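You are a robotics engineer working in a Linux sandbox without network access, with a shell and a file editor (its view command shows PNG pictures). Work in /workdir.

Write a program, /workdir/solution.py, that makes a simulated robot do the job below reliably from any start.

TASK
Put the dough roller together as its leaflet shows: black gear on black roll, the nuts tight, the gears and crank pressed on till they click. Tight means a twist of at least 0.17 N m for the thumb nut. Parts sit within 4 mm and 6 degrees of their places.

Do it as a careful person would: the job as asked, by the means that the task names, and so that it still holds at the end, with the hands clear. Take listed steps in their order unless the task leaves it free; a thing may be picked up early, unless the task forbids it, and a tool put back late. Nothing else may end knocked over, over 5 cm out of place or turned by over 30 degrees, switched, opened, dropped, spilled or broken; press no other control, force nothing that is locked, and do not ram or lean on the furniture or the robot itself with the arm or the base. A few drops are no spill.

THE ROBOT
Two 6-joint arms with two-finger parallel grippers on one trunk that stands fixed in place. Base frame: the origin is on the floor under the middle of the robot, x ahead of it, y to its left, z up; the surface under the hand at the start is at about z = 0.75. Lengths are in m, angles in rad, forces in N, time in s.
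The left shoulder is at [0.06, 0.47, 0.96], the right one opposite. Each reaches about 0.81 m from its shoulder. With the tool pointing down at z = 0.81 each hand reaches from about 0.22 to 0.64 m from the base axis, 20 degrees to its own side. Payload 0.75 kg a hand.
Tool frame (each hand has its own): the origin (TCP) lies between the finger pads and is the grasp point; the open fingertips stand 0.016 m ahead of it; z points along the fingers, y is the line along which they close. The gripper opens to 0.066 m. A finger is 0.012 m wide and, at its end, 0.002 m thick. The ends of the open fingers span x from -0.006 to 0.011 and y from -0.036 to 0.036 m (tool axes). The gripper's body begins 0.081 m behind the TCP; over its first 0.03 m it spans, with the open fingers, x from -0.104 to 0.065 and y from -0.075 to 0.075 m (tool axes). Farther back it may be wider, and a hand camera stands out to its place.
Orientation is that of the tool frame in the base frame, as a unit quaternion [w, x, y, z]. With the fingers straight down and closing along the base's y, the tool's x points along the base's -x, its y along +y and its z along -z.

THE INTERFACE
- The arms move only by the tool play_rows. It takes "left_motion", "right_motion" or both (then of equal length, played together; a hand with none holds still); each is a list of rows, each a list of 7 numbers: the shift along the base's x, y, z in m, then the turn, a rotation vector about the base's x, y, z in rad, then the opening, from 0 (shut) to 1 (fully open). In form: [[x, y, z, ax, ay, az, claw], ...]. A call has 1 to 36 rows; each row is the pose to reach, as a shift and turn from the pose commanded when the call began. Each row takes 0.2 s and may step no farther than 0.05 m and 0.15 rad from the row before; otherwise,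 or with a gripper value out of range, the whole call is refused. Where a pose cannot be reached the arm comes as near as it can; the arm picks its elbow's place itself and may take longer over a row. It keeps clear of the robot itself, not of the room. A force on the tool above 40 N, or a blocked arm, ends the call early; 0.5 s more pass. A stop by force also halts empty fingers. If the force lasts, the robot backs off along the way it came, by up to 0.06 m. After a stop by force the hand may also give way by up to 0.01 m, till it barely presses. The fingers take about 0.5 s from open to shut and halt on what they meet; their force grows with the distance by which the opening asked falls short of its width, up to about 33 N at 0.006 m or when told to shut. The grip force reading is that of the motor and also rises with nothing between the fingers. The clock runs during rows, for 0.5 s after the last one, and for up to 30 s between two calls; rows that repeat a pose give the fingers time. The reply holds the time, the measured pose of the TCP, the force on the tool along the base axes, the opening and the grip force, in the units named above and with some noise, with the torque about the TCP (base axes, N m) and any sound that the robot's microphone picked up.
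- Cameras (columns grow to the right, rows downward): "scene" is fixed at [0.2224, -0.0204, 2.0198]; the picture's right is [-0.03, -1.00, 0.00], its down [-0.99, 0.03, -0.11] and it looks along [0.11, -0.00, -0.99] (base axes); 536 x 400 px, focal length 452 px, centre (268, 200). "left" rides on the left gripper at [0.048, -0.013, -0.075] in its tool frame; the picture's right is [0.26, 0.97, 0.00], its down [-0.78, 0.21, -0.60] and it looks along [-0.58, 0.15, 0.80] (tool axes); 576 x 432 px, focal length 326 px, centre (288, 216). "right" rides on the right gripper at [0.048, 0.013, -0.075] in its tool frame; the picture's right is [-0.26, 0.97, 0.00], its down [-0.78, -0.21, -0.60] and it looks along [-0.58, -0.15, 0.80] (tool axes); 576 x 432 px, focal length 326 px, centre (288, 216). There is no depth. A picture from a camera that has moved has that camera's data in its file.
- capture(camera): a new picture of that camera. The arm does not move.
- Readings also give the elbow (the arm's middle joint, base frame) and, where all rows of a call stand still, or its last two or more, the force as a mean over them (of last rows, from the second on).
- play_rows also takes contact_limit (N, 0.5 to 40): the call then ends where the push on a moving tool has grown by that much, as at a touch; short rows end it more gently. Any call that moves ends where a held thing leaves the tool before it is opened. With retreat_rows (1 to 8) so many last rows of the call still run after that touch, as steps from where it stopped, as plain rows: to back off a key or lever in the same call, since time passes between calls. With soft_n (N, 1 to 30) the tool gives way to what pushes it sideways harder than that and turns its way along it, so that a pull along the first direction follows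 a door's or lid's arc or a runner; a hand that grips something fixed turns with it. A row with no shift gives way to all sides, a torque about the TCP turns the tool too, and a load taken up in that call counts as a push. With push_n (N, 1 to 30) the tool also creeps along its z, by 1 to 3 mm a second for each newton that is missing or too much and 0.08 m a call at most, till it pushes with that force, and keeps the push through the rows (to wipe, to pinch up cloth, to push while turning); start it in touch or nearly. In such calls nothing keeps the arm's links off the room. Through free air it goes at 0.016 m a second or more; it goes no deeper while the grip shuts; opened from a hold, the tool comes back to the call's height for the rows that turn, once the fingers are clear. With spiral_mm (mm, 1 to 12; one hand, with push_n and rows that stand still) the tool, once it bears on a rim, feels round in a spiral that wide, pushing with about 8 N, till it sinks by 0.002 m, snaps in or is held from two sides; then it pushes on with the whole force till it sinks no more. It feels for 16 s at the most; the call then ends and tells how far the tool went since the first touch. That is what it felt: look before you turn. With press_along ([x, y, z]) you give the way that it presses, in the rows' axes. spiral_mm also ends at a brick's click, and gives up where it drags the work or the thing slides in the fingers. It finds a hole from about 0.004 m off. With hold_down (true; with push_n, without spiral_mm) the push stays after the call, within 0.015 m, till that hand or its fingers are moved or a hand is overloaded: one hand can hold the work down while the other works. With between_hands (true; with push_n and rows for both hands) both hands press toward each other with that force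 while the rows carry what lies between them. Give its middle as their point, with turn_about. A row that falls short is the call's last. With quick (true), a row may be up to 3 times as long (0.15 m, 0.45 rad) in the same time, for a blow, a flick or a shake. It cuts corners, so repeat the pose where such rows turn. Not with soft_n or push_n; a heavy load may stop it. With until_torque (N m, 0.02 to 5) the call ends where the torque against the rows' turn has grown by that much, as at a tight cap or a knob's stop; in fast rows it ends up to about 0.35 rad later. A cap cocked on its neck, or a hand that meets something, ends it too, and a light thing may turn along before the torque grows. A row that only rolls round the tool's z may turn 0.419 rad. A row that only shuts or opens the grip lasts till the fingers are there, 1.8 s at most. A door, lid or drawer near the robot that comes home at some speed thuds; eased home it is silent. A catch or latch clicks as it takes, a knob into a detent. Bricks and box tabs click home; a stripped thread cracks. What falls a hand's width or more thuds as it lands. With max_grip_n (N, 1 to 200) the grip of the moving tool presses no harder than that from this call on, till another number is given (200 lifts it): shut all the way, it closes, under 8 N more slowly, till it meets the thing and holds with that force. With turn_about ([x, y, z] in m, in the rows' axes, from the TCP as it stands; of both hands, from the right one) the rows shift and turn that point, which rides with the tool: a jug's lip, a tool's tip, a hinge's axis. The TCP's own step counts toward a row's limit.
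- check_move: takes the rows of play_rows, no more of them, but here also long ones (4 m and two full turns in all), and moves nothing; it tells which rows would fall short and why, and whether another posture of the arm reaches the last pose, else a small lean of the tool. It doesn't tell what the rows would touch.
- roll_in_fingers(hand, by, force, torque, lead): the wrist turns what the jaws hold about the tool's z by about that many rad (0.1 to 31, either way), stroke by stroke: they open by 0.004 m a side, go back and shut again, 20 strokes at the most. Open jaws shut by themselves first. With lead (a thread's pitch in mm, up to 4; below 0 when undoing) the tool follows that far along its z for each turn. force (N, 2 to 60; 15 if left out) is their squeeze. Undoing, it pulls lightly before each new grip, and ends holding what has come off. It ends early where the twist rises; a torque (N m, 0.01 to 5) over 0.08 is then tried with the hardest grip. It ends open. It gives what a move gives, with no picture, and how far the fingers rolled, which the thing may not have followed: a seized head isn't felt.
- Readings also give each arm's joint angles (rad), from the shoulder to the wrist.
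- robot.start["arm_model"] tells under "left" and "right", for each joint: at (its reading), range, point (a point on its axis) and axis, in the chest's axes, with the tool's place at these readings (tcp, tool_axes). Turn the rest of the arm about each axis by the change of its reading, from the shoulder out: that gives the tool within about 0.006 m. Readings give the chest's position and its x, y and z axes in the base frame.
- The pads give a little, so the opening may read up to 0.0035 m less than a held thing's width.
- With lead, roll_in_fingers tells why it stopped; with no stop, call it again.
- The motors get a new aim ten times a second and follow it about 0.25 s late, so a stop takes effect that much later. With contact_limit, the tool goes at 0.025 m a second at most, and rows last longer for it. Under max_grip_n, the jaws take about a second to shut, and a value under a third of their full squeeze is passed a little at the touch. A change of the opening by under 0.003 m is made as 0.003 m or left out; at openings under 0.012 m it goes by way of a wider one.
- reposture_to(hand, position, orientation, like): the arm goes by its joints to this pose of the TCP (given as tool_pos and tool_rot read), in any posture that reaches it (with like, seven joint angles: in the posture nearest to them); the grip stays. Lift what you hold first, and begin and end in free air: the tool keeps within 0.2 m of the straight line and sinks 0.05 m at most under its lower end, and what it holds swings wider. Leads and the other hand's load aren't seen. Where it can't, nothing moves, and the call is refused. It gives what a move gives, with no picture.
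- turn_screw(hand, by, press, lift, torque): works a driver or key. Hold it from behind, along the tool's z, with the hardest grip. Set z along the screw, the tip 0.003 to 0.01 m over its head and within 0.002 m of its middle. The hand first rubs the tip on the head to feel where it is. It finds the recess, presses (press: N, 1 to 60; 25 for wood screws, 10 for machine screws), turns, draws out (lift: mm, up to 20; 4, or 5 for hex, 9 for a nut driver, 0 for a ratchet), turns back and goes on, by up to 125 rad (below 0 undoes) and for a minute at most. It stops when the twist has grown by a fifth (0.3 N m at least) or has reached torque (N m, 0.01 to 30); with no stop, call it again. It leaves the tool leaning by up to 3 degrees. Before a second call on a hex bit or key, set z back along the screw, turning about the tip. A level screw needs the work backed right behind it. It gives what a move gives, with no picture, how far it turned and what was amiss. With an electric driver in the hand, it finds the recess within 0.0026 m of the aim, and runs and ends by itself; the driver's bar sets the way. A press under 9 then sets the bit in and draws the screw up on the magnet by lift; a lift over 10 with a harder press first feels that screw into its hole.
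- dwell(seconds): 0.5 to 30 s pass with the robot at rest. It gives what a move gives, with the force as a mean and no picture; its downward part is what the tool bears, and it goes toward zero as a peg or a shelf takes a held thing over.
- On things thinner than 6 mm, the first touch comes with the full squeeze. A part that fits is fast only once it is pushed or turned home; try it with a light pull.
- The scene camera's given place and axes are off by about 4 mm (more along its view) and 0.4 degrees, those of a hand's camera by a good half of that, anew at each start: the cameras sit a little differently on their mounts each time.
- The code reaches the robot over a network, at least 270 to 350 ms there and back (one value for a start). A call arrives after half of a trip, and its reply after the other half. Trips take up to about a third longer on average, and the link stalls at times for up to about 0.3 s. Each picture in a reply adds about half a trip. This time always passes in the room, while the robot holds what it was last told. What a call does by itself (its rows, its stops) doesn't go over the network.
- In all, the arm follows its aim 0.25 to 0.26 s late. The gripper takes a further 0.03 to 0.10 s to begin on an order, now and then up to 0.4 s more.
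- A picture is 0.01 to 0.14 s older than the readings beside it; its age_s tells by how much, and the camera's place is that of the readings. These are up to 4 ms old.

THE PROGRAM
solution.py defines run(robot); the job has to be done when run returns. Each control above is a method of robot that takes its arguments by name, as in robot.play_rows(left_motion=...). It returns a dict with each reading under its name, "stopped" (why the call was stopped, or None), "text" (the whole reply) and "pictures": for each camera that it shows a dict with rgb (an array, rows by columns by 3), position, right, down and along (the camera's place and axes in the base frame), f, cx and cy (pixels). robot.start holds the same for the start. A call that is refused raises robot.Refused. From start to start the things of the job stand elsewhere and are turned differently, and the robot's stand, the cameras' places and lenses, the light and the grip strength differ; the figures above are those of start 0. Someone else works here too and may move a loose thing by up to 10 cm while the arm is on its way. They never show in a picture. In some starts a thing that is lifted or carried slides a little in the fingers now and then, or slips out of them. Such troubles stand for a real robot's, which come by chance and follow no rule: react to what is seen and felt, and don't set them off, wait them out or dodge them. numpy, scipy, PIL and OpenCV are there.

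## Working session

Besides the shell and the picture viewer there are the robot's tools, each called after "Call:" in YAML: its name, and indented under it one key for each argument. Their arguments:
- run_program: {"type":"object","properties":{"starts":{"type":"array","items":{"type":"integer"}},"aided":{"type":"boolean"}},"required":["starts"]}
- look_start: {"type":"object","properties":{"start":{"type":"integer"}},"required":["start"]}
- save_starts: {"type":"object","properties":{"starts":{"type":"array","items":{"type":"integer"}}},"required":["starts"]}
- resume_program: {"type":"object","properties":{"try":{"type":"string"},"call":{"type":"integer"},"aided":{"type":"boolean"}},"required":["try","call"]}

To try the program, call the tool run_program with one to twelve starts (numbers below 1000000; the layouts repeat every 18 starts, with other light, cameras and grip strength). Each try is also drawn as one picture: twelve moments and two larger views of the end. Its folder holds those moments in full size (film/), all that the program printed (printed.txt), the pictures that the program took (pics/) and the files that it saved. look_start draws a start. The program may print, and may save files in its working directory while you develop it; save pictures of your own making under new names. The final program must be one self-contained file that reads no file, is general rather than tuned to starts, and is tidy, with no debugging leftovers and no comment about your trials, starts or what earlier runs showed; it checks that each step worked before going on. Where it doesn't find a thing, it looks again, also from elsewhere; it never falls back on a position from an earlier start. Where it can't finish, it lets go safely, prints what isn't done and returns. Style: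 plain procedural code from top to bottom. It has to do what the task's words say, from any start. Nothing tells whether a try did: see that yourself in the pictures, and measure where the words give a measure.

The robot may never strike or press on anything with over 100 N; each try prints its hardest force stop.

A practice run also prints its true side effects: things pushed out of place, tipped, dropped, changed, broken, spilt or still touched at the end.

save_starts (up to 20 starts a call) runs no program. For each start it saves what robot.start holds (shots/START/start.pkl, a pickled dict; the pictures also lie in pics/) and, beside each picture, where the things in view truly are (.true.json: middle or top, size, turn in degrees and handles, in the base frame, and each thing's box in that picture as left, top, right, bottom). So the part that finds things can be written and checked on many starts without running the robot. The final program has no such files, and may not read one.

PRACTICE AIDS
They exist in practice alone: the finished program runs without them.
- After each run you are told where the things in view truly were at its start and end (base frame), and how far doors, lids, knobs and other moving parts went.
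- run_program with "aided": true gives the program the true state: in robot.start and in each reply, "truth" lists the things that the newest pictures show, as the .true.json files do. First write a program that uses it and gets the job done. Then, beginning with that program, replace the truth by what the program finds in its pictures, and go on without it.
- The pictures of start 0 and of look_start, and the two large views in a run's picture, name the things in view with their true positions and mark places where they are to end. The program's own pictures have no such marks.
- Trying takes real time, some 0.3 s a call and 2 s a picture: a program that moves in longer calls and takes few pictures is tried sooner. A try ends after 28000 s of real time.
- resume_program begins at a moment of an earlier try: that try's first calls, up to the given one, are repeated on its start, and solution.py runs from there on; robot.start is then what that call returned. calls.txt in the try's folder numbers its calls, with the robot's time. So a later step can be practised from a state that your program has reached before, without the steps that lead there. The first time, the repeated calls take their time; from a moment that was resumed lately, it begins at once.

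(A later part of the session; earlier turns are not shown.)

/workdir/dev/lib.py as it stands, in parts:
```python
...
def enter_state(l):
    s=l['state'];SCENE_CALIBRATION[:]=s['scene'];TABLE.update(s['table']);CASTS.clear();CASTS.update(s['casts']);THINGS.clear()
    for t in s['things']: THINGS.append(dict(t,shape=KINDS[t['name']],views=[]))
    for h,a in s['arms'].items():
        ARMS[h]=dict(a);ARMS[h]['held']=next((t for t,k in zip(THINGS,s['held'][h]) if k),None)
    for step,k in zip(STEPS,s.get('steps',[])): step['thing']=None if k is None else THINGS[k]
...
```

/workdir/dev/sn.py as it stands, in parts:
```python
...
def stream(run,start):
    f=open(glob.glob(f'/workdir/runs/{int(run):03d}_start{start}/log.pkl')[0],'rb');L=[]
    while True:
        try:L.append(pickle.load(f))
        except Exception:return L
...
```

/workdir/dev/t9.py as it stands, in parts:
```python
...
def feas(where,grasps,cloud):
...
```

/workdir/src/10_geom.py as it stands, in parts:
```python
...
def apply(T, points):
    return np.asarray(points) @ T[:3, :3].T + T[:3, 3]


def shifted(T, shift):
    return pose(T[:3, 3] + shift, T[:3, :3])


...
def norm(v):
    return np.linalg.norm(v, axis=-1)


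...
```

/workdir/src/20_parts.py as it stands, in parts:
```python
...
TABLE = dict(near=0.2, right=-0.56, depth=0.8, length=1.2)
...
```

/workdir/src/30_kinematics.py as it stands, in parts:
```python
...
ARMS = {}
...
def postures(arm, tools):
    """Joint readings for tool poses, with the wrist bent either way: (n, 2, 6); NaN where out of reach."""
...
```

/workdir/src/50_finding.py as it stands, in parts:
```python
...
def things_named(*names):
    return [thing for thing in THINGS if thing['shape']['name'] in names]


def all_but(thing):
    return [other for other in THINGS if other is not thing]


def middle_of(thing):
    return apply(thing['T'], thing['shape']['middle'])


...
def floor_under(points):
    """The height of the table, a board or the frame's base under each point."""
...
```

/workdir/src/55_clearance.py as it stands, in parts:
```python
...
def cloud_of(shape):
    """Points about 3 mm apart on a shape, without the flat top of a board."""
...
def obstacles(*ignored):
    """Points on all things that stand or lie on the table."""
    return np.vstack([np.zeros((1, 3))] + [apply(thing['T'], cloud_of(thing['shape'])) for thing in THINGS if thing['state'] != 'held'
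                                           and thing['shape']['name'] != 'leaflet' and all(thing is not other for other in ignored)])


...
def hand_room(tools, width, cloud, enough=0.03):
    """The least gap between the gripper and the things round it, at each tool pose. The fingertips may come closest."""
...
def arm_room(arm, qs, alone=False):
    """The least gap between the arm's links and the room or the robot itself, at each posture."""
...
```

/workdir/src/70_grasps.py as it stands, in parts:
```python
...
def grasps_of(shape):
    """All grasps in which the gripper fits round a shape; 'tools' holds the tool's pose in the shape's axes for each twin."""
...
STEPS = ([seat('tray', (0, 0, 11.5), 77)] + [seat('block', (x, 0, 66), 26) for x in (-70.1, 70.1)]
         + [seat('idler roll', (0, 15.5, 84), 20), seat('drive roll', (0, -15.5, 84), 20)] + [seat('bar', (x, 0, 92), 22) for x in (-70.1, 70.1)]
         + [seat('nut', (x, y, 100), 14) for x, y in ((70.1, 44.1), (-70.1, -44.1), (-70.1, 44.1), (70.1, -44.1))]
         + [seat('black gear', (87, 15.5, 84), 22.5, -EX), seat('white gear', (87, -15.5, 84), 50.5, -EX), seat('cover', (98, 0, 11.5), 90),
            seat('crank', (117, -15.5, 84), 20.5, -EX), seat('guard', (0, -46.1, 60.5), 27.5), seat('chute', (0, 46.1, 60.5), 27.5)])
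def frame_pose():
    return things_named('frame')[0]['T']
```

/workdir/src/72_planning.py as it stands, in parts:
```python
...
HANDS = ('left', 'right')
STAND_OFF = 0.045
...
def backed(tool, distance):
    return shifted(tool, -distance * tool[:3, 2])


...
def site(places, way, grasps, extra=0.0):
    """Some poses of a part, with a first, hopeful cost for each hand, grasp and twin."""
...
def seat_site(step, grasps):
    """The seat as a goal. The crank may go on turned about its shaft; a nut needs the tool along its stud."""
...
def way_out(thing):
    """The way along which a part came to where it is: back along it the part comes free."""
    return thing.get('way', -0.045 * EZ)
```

View /workdir/pics/l2.png

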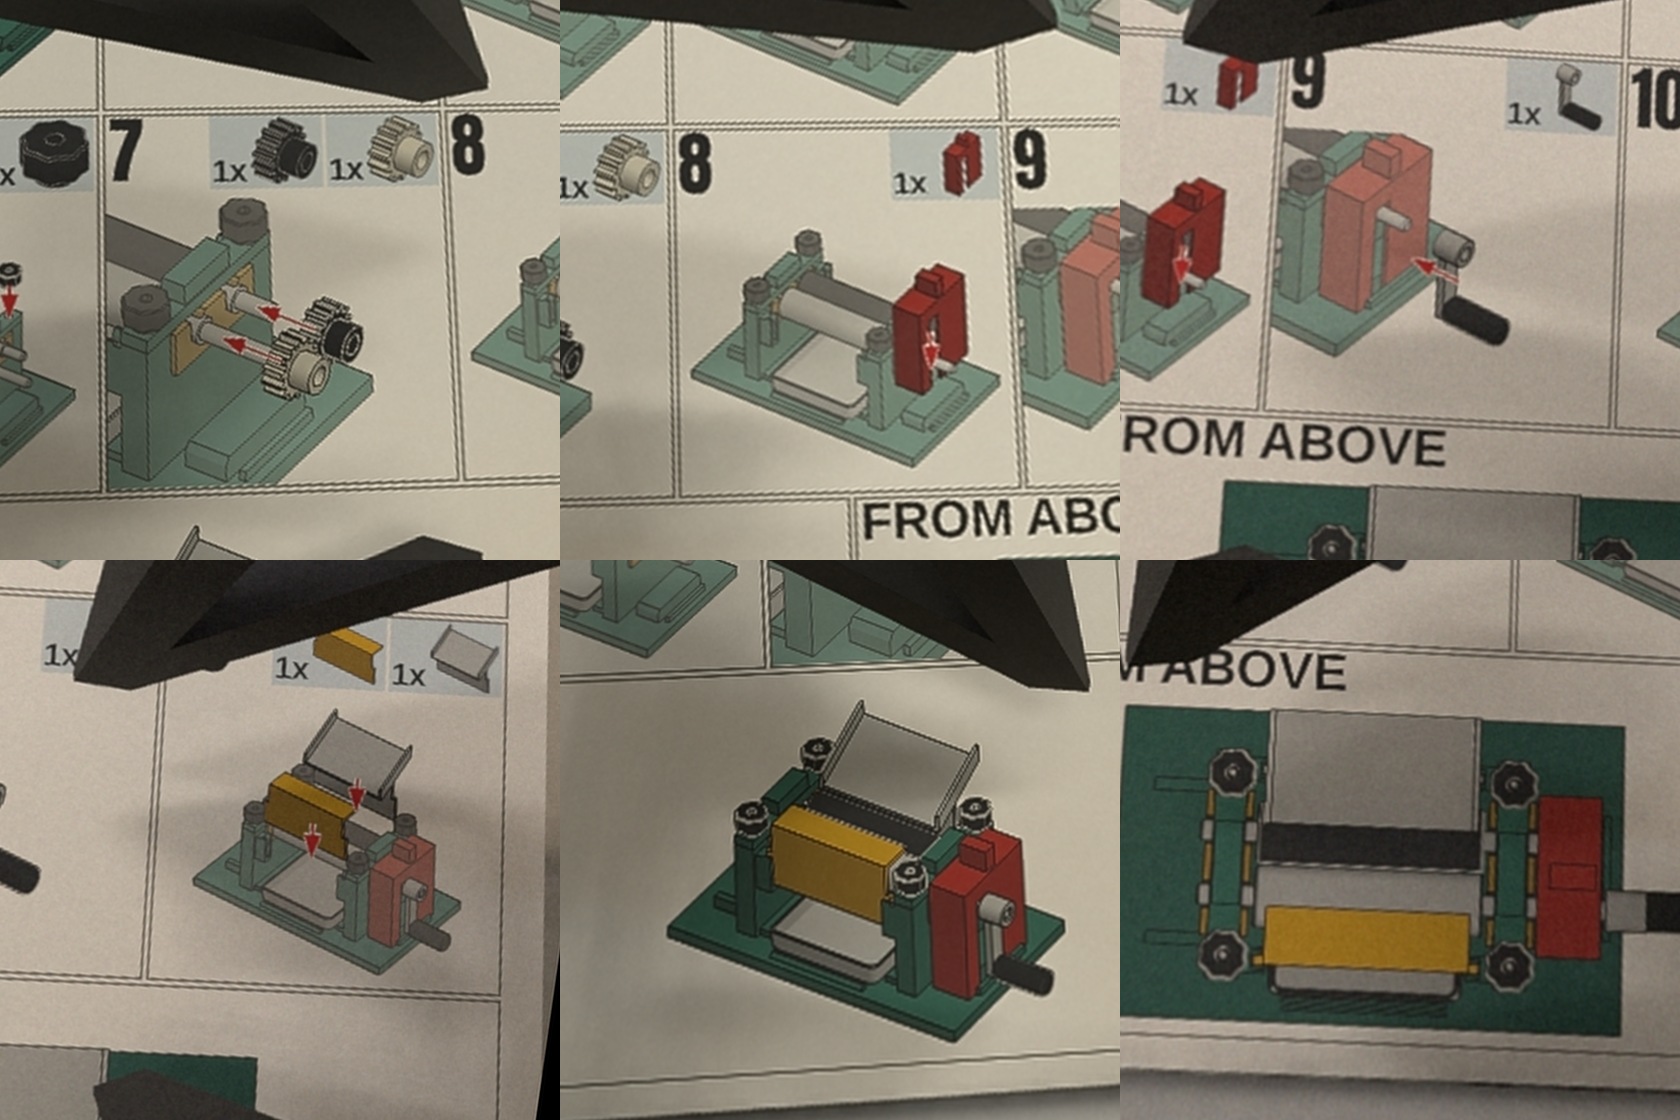

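```bash
cd /workdir && grep -h -i "short" runs/01[3-7]_*/trace.txt | cut -c1-330 | head; echo; grep -h -i "heard" runs/01[3-7]_*/trace.txt | cut -c1-250 | head; echo; tail -5 runs/014_start6/trace.txt | cut -c1-200; grep -n "entry\|PLAN\|seat" runs/014_start9/trace.txt | cut -c1-190
```

```text
[20 56s cpu4 p7] play_rows None right hand out of reach, approached as far as the arm can: row 6 (row 6: the arm can't take that pose from this posture; short by 0.02 m and 0.07 rad) | right joints allow a turn about the tool's z of: [3.142, -3.665]
[21 62s cpu4 p7] play_rows None right hand out of reach, approached as far as the arm can: row 14 (row 14: the arm would meet the robot's body; short by 0.036 m and 0.07 rad)
[24 67s cpu4 p8] play_rows None right hand out of reach, approached as far as the arm can: row 9 (row 9: the arm can't take that pose from this posture; short by 0.009 m and 0.017 rad)
[22 76s cpu4 p7] play_rows None right hand out of reach, approached as far as the arm can: row 33 (row 33: the arm can't take that pose from this posture; short by 0.031 m and 0.052 rad)

[667 1526s cpu6 p20] play_rows stopped in row 8 (right hand): the force on the tool passed its limit at 40 N (the readings are from after the stop); the commanded pose is now the measured one heard: snap | stops so far: 1, the hardest at 40 N | stopp

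[272 660s cpu48 p66]   harder 7.0
[273 662s cpu48 p66]   lower -4 6.0
[279 671s cpu48 p68]   seat 0.69 [403 437] [-1.84  2.61  3.2  -0.24 -0.24  1.23] truth (array([-1.1,  2.7, -0. ]), 0, None)
[285 688s cpu49 p70] inspect idler roll 0.69 at [436. 345. 777.] up [-0.01  0.33  0.94] err [-2. -4. -2.] tilt 90
[285 688s cpu52 p70] PLAN 3 idler roll None
40:[128 401s cpu42 p40] PLAN 0 tray ('right', array([46.3,  0. , 12. ]), array([ 0.68,  0.19, -0.71]), array([ 0.35,  0.61, -0.71]), False)
51:[155 462s cpu45 p47] PLAN 0 tray ('right', array([-12. ,  61.3,  12. ]), array([ 0., -0., -1.]), array([ 0., -0., -1.]), True)
64:[182 513s cpu46 p52]   entry [0. 0. 0.] -0.4 [ 0.87  0.57 -0.39]
71:[194 539s cpu47 p54]   seat 0.53 [152 469] [-5.91  0.    4.5   1.42 -2.81  0.34] truth (array([-8. ,  1. ,  3.5]), 3, None)
73:[198 548s cpu48 p56] PLAN 1 block ('right', array([ 0.,  0., 18.]), array([ 0.25,  0.43, -0.87]), array([ 0.5 , -0.  , -0.87]), True)
89:[236 625s cpu49 p62]   entry [0. 0. 0.] 8.9 [-0.53  1.34  8.91]
93:[241 634s cpu49 p63]   entry [0. 0. 0.] 2.2 [ 0.43 -0.68  2.25]
97:[250 652s cpu49 p65]   seat 0.59 [257 351] [ 1.29 -0.08 -0.4   0.36 -2.6  -0.27] truth (array([ 0.1, -1.3,  0. ]), 0, None)
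99:[254 667s cpu50 p67] PLAN 2 block ('right', array([ 0.,  0., 18.]), array([-0.01, -0.01, -1.  ]), array([ 0., -0., -1.]), True)
109:[274 707s cpu51 p71]   entry [0. 0. 0.] 0.8 [ 0.01 -0.66  0.77]
112:[282 722s cpu51 p73]   seat 0.63 [407 456] [-0.26  0.66 -0.89  0.08 -0.48 -0.  ] truth (array([-1.1,  1.3, -0. ]), 0, None)
114:[287 738s cpu52 p75] PLAN 3 idler roll ('left', array([3., 0., 0.]), array([-0.01,  0.  , -1.  ]), array([ 0.26, -0.  , -0.97]), True)
127:[314 793s cpu53 p80]   entry [0. 0. 0.] 0.4 [-1.27  1.73  0.42]
130:[322 808s cpu53 p82]   seat 0.67 [126 201] [-0.51  0.23 -0.87 -0.    0.57  0.04] truth (array([-2.3, -0.4, -0. ]), 90, None)
132:[326 818s cpu54 p84] PLAN 4 drive roll ('left', array([3., 0., 0.]), array([ 0.01, -0.  , -1.  ]), array([ 0.87, -0.  , -0.5 ]), True)
145:[352 875s cpu55 p89]   entry [0. 0. 0.] -2.6 [-0.76  0.78 -2.57]
148:[360 890s cpu56 p91]   seat 0.76 [107 223] [ 0.7  -0.26 -0.56 -0.    0.51 -0.03] truth (array([-1.2, -0.4,  0. ]), 90, None)
150:[365 908s cpu57 p93] PLAN 5 bar ('right', array([ 0.,  0., 15.]), array([ 0.06,  0.7 , -0.71]), array([ 0.71, -0.  , -0.71]), True)
163:[397 980s cpu58 p98]   entry [0. 0. 0.] 6.3 [0.78 0.5  6.27]
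167:[404 992s cpu58 p99]   entry [0. 0. 0.] 0.6 [ 0.44 -1.16  0.6 ]
170:[412 1006s cpu58 p101]   seat 0.5 [399 344] [-0.61 -0.02  0.4  -0.82 -1.02  0.45] truth (array([-0.9, -1.3,  0. ]), 0, None)
172:[416 1017s cpu59 p103] PLAN 6 bar ('right', array([ 0.,  0., 15.]), array([ 0., -0., -1.]), array([ 0., -0., -1.]), True)
180:[431 1048s cpu61 p107] PLAN 6 bar ('right', array([ 0.,  0., 15.]), array([ 0., -0., -1.]), array([ 0., -0., -1.]), True)
193:[453 1092s cpu61 p112]   entry [0. 0. 0.] 6.5 [1.23 0.48 6.51]
197:[460 1105s cpu61 p113]   entry [0. 0. 0.] 7.5 [1.86 1.53 7.47]
201:[472 1126s cpu62 p114]   entry [1. 0. 0.] 0.3 [ 1.11 -0.96  0.31]
204:[480 1140s cpu62 p116]   seat 0.57 [333 379] [-0.24  0.32  0.18  0.19 -3.93  0.08] truth (array([-1.1,  1.3, -0. ]), 0, None)
```

```bash
cd /workdir && cat > dev/w1.py <<'E'
# w1.py RUN START STEP [CALL]: why is there no plan
exec(open('dev/t9.py').read().split("if __name__=='__main__':\n  n=int")[0])
L=[l for l in stream(sys.argv[1],sys.argv[2]) if 'state' in l and l.get('call',1e9)<=float(sys.argv[4] if len(sys.argv)>4 else 1e9)];enter_state(L[-1]);s=STEPS[int(sys.argv[3])];nm=s['name']
print('frame',frame_pose()[:3,3],frame_pose()[:3,0],TABLE)
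for t in things_named(nm):
    if t['state']=='fixed': continue
    t['state']='loose';grasps,cloud=grasps_of(t['shape']),obstacles(t);c=apply(t['T'],t['shape']['corners'])
    print(nm,'at',middle_of(t)*1000,'d',[round(float(norm((middle_of(t)-a['shoulder'])[:2])),3) for a in ARMS.values()],'up',t['T'][2,:3],'x',t['T'][:3,0],'low',round((c[:,2]-floor_under(c)).min()*1000,1));print('  start',*feas(site(t['T'],way_out(t),grasps),grasps,cloud));print('  goal',*feas(seat_site(s,grasps),grasps,cloud))
E
python3 dev/w1.py 14 6 3
```

```text
frame [0.4  0.01 0.75] [-0.01 -1.    0.  ] {'near': np.float64(0.2960000000000001), 'right': np.float64(-0.6399999999999999), 'depth': 0.8, 'length': 1.2}
idler roll at [435.94 345.01 776.93] d [0.396, 0.898] up [-0.    0.33  0.94] x [ 0.07 -1.   -0.  ] low 3.9
  start 0  {'hand': 325.0, 'best': 4.6, 'ik/way': 352.0}
  goal 322 lp0:0.0/15d lp1:0.0/0d lp2:0.0/15d rp0:0.0/15d rp1:0.0/15d rp2:0.0/15d {'ik/way': 42.0, 'best': 30.0, 'hand': 875.0}
```

```bash
cd /workdir && cat >> dev/w1.py <<'E'
if len(sys.argv)>5:
    where=site(t['T'],way_out(t),grasps);n=0
    for k,h,g,tw in sorted(zip(*np.nonzero(np.isfinite(where['costs']))),key=lambda i:where['costs'][i]+grasps[i[2]]['cost'])[:8]:
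        tool=where['places'][k]@grasps[g]['tools'][tw];arm=ARMS[HANDS[h]];way=where['way']
        tools = np.array([tool, backed(tool, STAND_OFF / 3), backed(tool, STAND_OFF), shifted(tool, -way / 2), shifted(tool, -way)]);qs=postures(arm,tools)
        print(HANDS[h],tool[:3,2],qs[0,0],arm_room(arm,qs[:,0],True)*1000,hand_room(tools,grasps[g]['opening'],cloud)*1000,[(o['shape']['name'],round(hand_room(tools[:1],grasps[g]['opening'],apply(o['T'],cloud_of(o['shape'])))[0]*1000,1)) for o in all_but(t) if hand_room(tools[:1],grasps[g]['opening'],apply(o['T'],cloud_of(o['shape'])))[0]<0.003])
E
python3 dev/w1.py 14 6 3 9999 v; grep -n "stock" runs/014_start6/trace.txt | cut -c1-150
```

```text
frame [0.4  0.01 0.75] [-0.01 -1.    0.  ] {'near': np.float64(0.2960000000000001), 'right': np.float64(-0.6399999999999999), 'depth': 0.8, 'length': 1.2}
idler roll at [434.97 347.68 778.89] d [0.394, 0.9] up [-0.    0.19  0.98] x [ 0.07 -1.   -0.  ] low 5.8
  start 0  {'hand': 333.0, 'best': 4.5, 'ik/way': 349.0}
  goal 322 lp0:0.0/15d lp1:0.0/0d lp2:0.0/15d rp0:0.0/15d rp1:0.0/15d rp2:0.0/15d {'ik/way': 42.0, 'best': 30.0, 'hand': 875.0}
left [-0.07 -0.   -1.  ] [ 0.31  0.49  1.87 -0.07  0.83  1.87] [168.1  178.1  177.45 176.51 174.59] [ 4.2   4.52 24.19  6.39 24.09] []
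left [-0.07 -0.   -1.  ] [ 0.32  0.49  1.86 -0.05  0.84 -1.28] [167.68 179.64 179.05 178.08 176.19] [ 4.2   4.52 24.19  6.39 24.09] []
left [-0.05 -0.26 -0.96] [0.18 0.47 1.94 0.29 0.76 1.48] [164.22 174.47 173.01 173.03 170.9 ] [ 3.94  4.53 18.    6.02 19.29] []
left [-0.05 -0.26 -0.96] [ 0.19  0.47  1.93  0.3   0.78 -1.66] [164.41 175.99 174.57 174.57 172.46] [ 3.94  4.44 17.56  5.68 19.29] []
left [-0.08  0.25 -0.96] [ 0.44  0.56  1.77 -0.33  1.   -1.  ] [158.29 169.64 179.47 176.57 180.34] [ 3.91  4.45 18.35  6.35 18.71] []
left [-0.08  0.25 -0.96] [ 0.43  0.55  1.78 -0.34  0.99  2.15] [159.33 170.67 180.23 177.59 178.75] [ 3.98  4.45 18.14  6.06 18.71] []
left [ 0.17  0.27 -0.95] [ 0.5   0.46  1.98 -0.57  0.72 -0.68] [135.74 137.63 157.34 145.08 164.93] [ 4.14  4.56 17.95  5.97 18.24] []
left [ 0.17  0.27 -0.95] [ 0.5   0.45  1.99 -0.59  0.72  2.47] [134.08 138.15 155.58 145.6  163.17] [ 4.22  4.36 17.93  5.97 18.19] []
1:[67 195s cpu10 p24] stock cover 0.77 at [ 565. -454.  813.] up [0. 0. 1.] err [-4. -1. -1.] tilt 0
2:[67 195s cpu12 p24] stock guard 0.77 at [505. 416. 771.] up [ 0.   -0.62  0.79] err [-3. -0. -1.] tilt 40
3:[67 195s cpu13 p24] stock block 0.65 at [ 339. -260.  770.] up [0. 0. 1.] err [-3.  0. -1.] tilt 0
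4:[67 195s cpu13 p24] stock block 0.63 at [356. -97. 760.] up [ 0.   -0.01  1.  ] err [-3. -1. -3.] tilt 0
5:[67 195s cpu15 p24] stock bar 0.74 at [ 597. -577.  762.] up [0.06 0.01 1.  ] err [-3. -0.  2.] tilt 0
6:[67 195s cpu15 p24] stock bar 0.69 at [ 421. -349.  767.] up [ 0. -0.  1.] err [-4.  1. -1.] tilt 0
7:[67 195s cpu17 p24] stock drive roll 0.59 at [436. 334. 778.] up [-0.    0.15  0.99] err [59.  3. -1.] tilt 90
8:[67 195s cpu18 p24] stock idler roll 0.7 at [435. 348. 779.] up [-0.    0.19  0.98] err [-3. -1. -0.] tilt 90
9:[67 195s cpu19 p24] stock white gear 0.59 at [ 492. -410.  777.] up [-0.01  0.02  1.  ] err [-3. -0.  2.] tilt 90
10:[67 195s cpu20 p24] stock black gear 0.72 at [ 492. -470.  776.] up [ 0.01 -0.01  1.  ]
11:[67 195s cpu21 p24] stock crank 0.62 at [ 592. -341.  768.] up [0.05 1.   0.  ]
12:[67 195s cpu23 p24] stock nut 0.81 at [ 376. -575.  759.] up [-0.04 -0.01  1.  ] err [-3. -0.  1.] tilt 0
13:[67 195s cpu23 p24] stock nut 0.74 at [ 407. -163.  763.] up [ 0.03 -0.05  1.  ] err [-2. -1. -3.] tilt 0
14:[67 195s cpu23 p24] stock nut 0.63 at [ 355. -420.  768.] up [-0.03  0.08  1.  ] err [-3. -0.  2.] tilt 0
15:[67 195s cpu23 p24] stock nut 0.62 at [ 527. -337.  766.] up [0.03 0.04 1.  ] err [-3.  0. -0.] tilt 0
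16:[67 195s cpu25 p24] stock tray 0.65 at [ 562. -215.  764.] up [0.01 0.01 1.  ] err [-2. -1. -3.] tilt 0
17:[67 195s cpu32 p24] stock chute 0.72 at [721. 277. 765.] up [-0.01 -0.93  0.37] err [-3. -1. -0.] tilt 68
```

```bash
cd /workdir && grep -h "  frame" runs/014_start9/trace.txt runs/014_start6/trace.txt runs/017_start9/trace.txt | cut -c1-120 | awk 'NR%2==1' | head -48; grep -h "  held" runs/014_start9/trace.txt runs/017_start9/trace.txt| cut -c1-120 | awk 'NR%2==1' | head -30
```

```text
[88 300s cpu36 p30]   frame [0.66] [500] [-0.   -0.76  0.08  0.05  0.12  0.02]
[169 490s cpu46 p51]   frame [0] [0] [0. 0. 0. 0. 0. 0.]
[212 583s cpu48 p60]   frame [0.59] [238] [ 1.02 -0.76 -0.28 -0.41 -0.02 -0.02]
[227 608s cpu49 p62]   frame [0.65] [207] [ 0.68 -0.97 -0.17 -0.4   0.19 -0.13]
[267 693s cpu51 p71]   frame [0.57] [286] [ 0.26  1.62  5.14  0.97 -0.03 -0.07]
[309 783s cpu53 p80]   frame [0.74] [142] [-0.07 -0.11 -0.59  0.1   0.03  0.01]
[346 863s cpu55 p89]   frame [0.69] [154] [ 0.07 -0.04  0.14 -0.01  0.05 -0.12]
[388 962s cpu58 p98]   frame [0.76] [198] [ 0.82  0.15 -0.92 -0.07  0.01  0.03]
[443 1074s cpu61 p111]   frame [0.65] [209] [ 0.1   0.64  0.22  0.07 -0.09 -0.07]
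[455 1094s cpu61 p113]   frame [0.65] [169] [-0.31  0.66  0.11  0.01  0.13 -0.14]
[92 288s cpu37 p31]   frame [0.68] [500] [ 0.7  -1.25  0.52  0.32 -0.11  0.25]
[145 419s cpu43 p44]   frame [0] [0] [0. 0. 0. 0. 0. 0.]
[185 500s cpu45 p53]   frame [0.77] [291] [ 0.9  -0.2  -0.29 -0.26  0.06 -0.05]
[218 568s cpu47 p62]   frame [0.77] [315] [-0.73  1.2  -0.19  0.01  0.49  0.44]
[238 600s cpu48 p64]   frame [0.44] [300] [ 0.71  0.88  1.51  1.49 -0.47  0.2 ]
[260 636s cpu48 p66]   frame [0.63] [223] [ 2.22  3.73 -1.7   0.33 -0.43  0.55]
[644 1486s cpu6 p13]   frame [0.62] [320] [ 0.48  0.71  0.03  0.08 -0.14 -0.15]
[79 274s cpu33 p28]   held 0.61 [398] 1 [ 1.05 -0.5  -0.97  0.81  0.56  0.2 ] 22.6
[142 429s cpu43 p43]   held 0.4 [162] 5 [ 0.18 -0.75  0.8   3.11  3.3  -3.83] 2.0
[167 484s cpu46 p50]   held 0.51 [41] 5 [ -1.56  -0.12   0.06  -2.14 -12.06  -1.63] 2.0
[175 500s cpu46 p52]   held 0.46 [42] 1 [-0.22 -0.15 -0.02  0.18 -0.47 -0.09] 2.0
[212 583s cpu48 p60]   held 0.54 [329] 1 [ 0.04  0.02 -0.04  0.02  0.2  -0.18] 22.6
[227 608s cpu49 p62]   held 0.47 [317] 1 [-0.01 -0.06  0.14  0.05  0.13  0.05] 22.6
[265 687s cpu51 p70]   held 0.59 [394] 1 [ 0.93 -0.51 -0.66  0.93  0.1   0.05] 22.6
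[298 762s cpu52 p78]   held 0.7 [98] 1 [ 0.24  0.18 -0.2  -0.   -0.86  0.04] 29.3
[309 783s cpu53 p80]   held 0.67 [96] 1 [ 0.6   0.01 -0.04 -0.   -0.38  0.1 ] 29.3
[341 855s cpu55 p88]   held 0.78 [95] 1 [ 0.05 -0.03 -0.43 -0.    0.34 -0.07] 29.3
[375 932s cpu57 p96]   held 0.65 [331] 1 [-1.43 -0.37 -0.08  0.5   1.63  1.09] 14.8
[388 962s cpu58 p98]   held 0.57 [316] 1 [ 0.08  0.06  0.02 -0.2   0.33 -0.23] 14.8
[441 1067s cpu61 p110]   held 0.59 [203] 1 [-0.18 -0.23  0.64  1.88 -0.16 -0.08] 13.0
[448 1082s cpu61 p112]   held 0.51 [218] 1 [ 0.21 -0.03 -0.35  0.43  0.21 -0.02] 13.0
[462 1107s cpu62 p114]   held 0.51 [191] 1 [-0.17  0.28  0.03 -0.5   1.42  0.47] 13.0
[644 1486s cpu6 p13]   held 0.46 [127] 1 [-0.07 -0.14 -0.52  0.04 -1.22  0.17] 18.3
```

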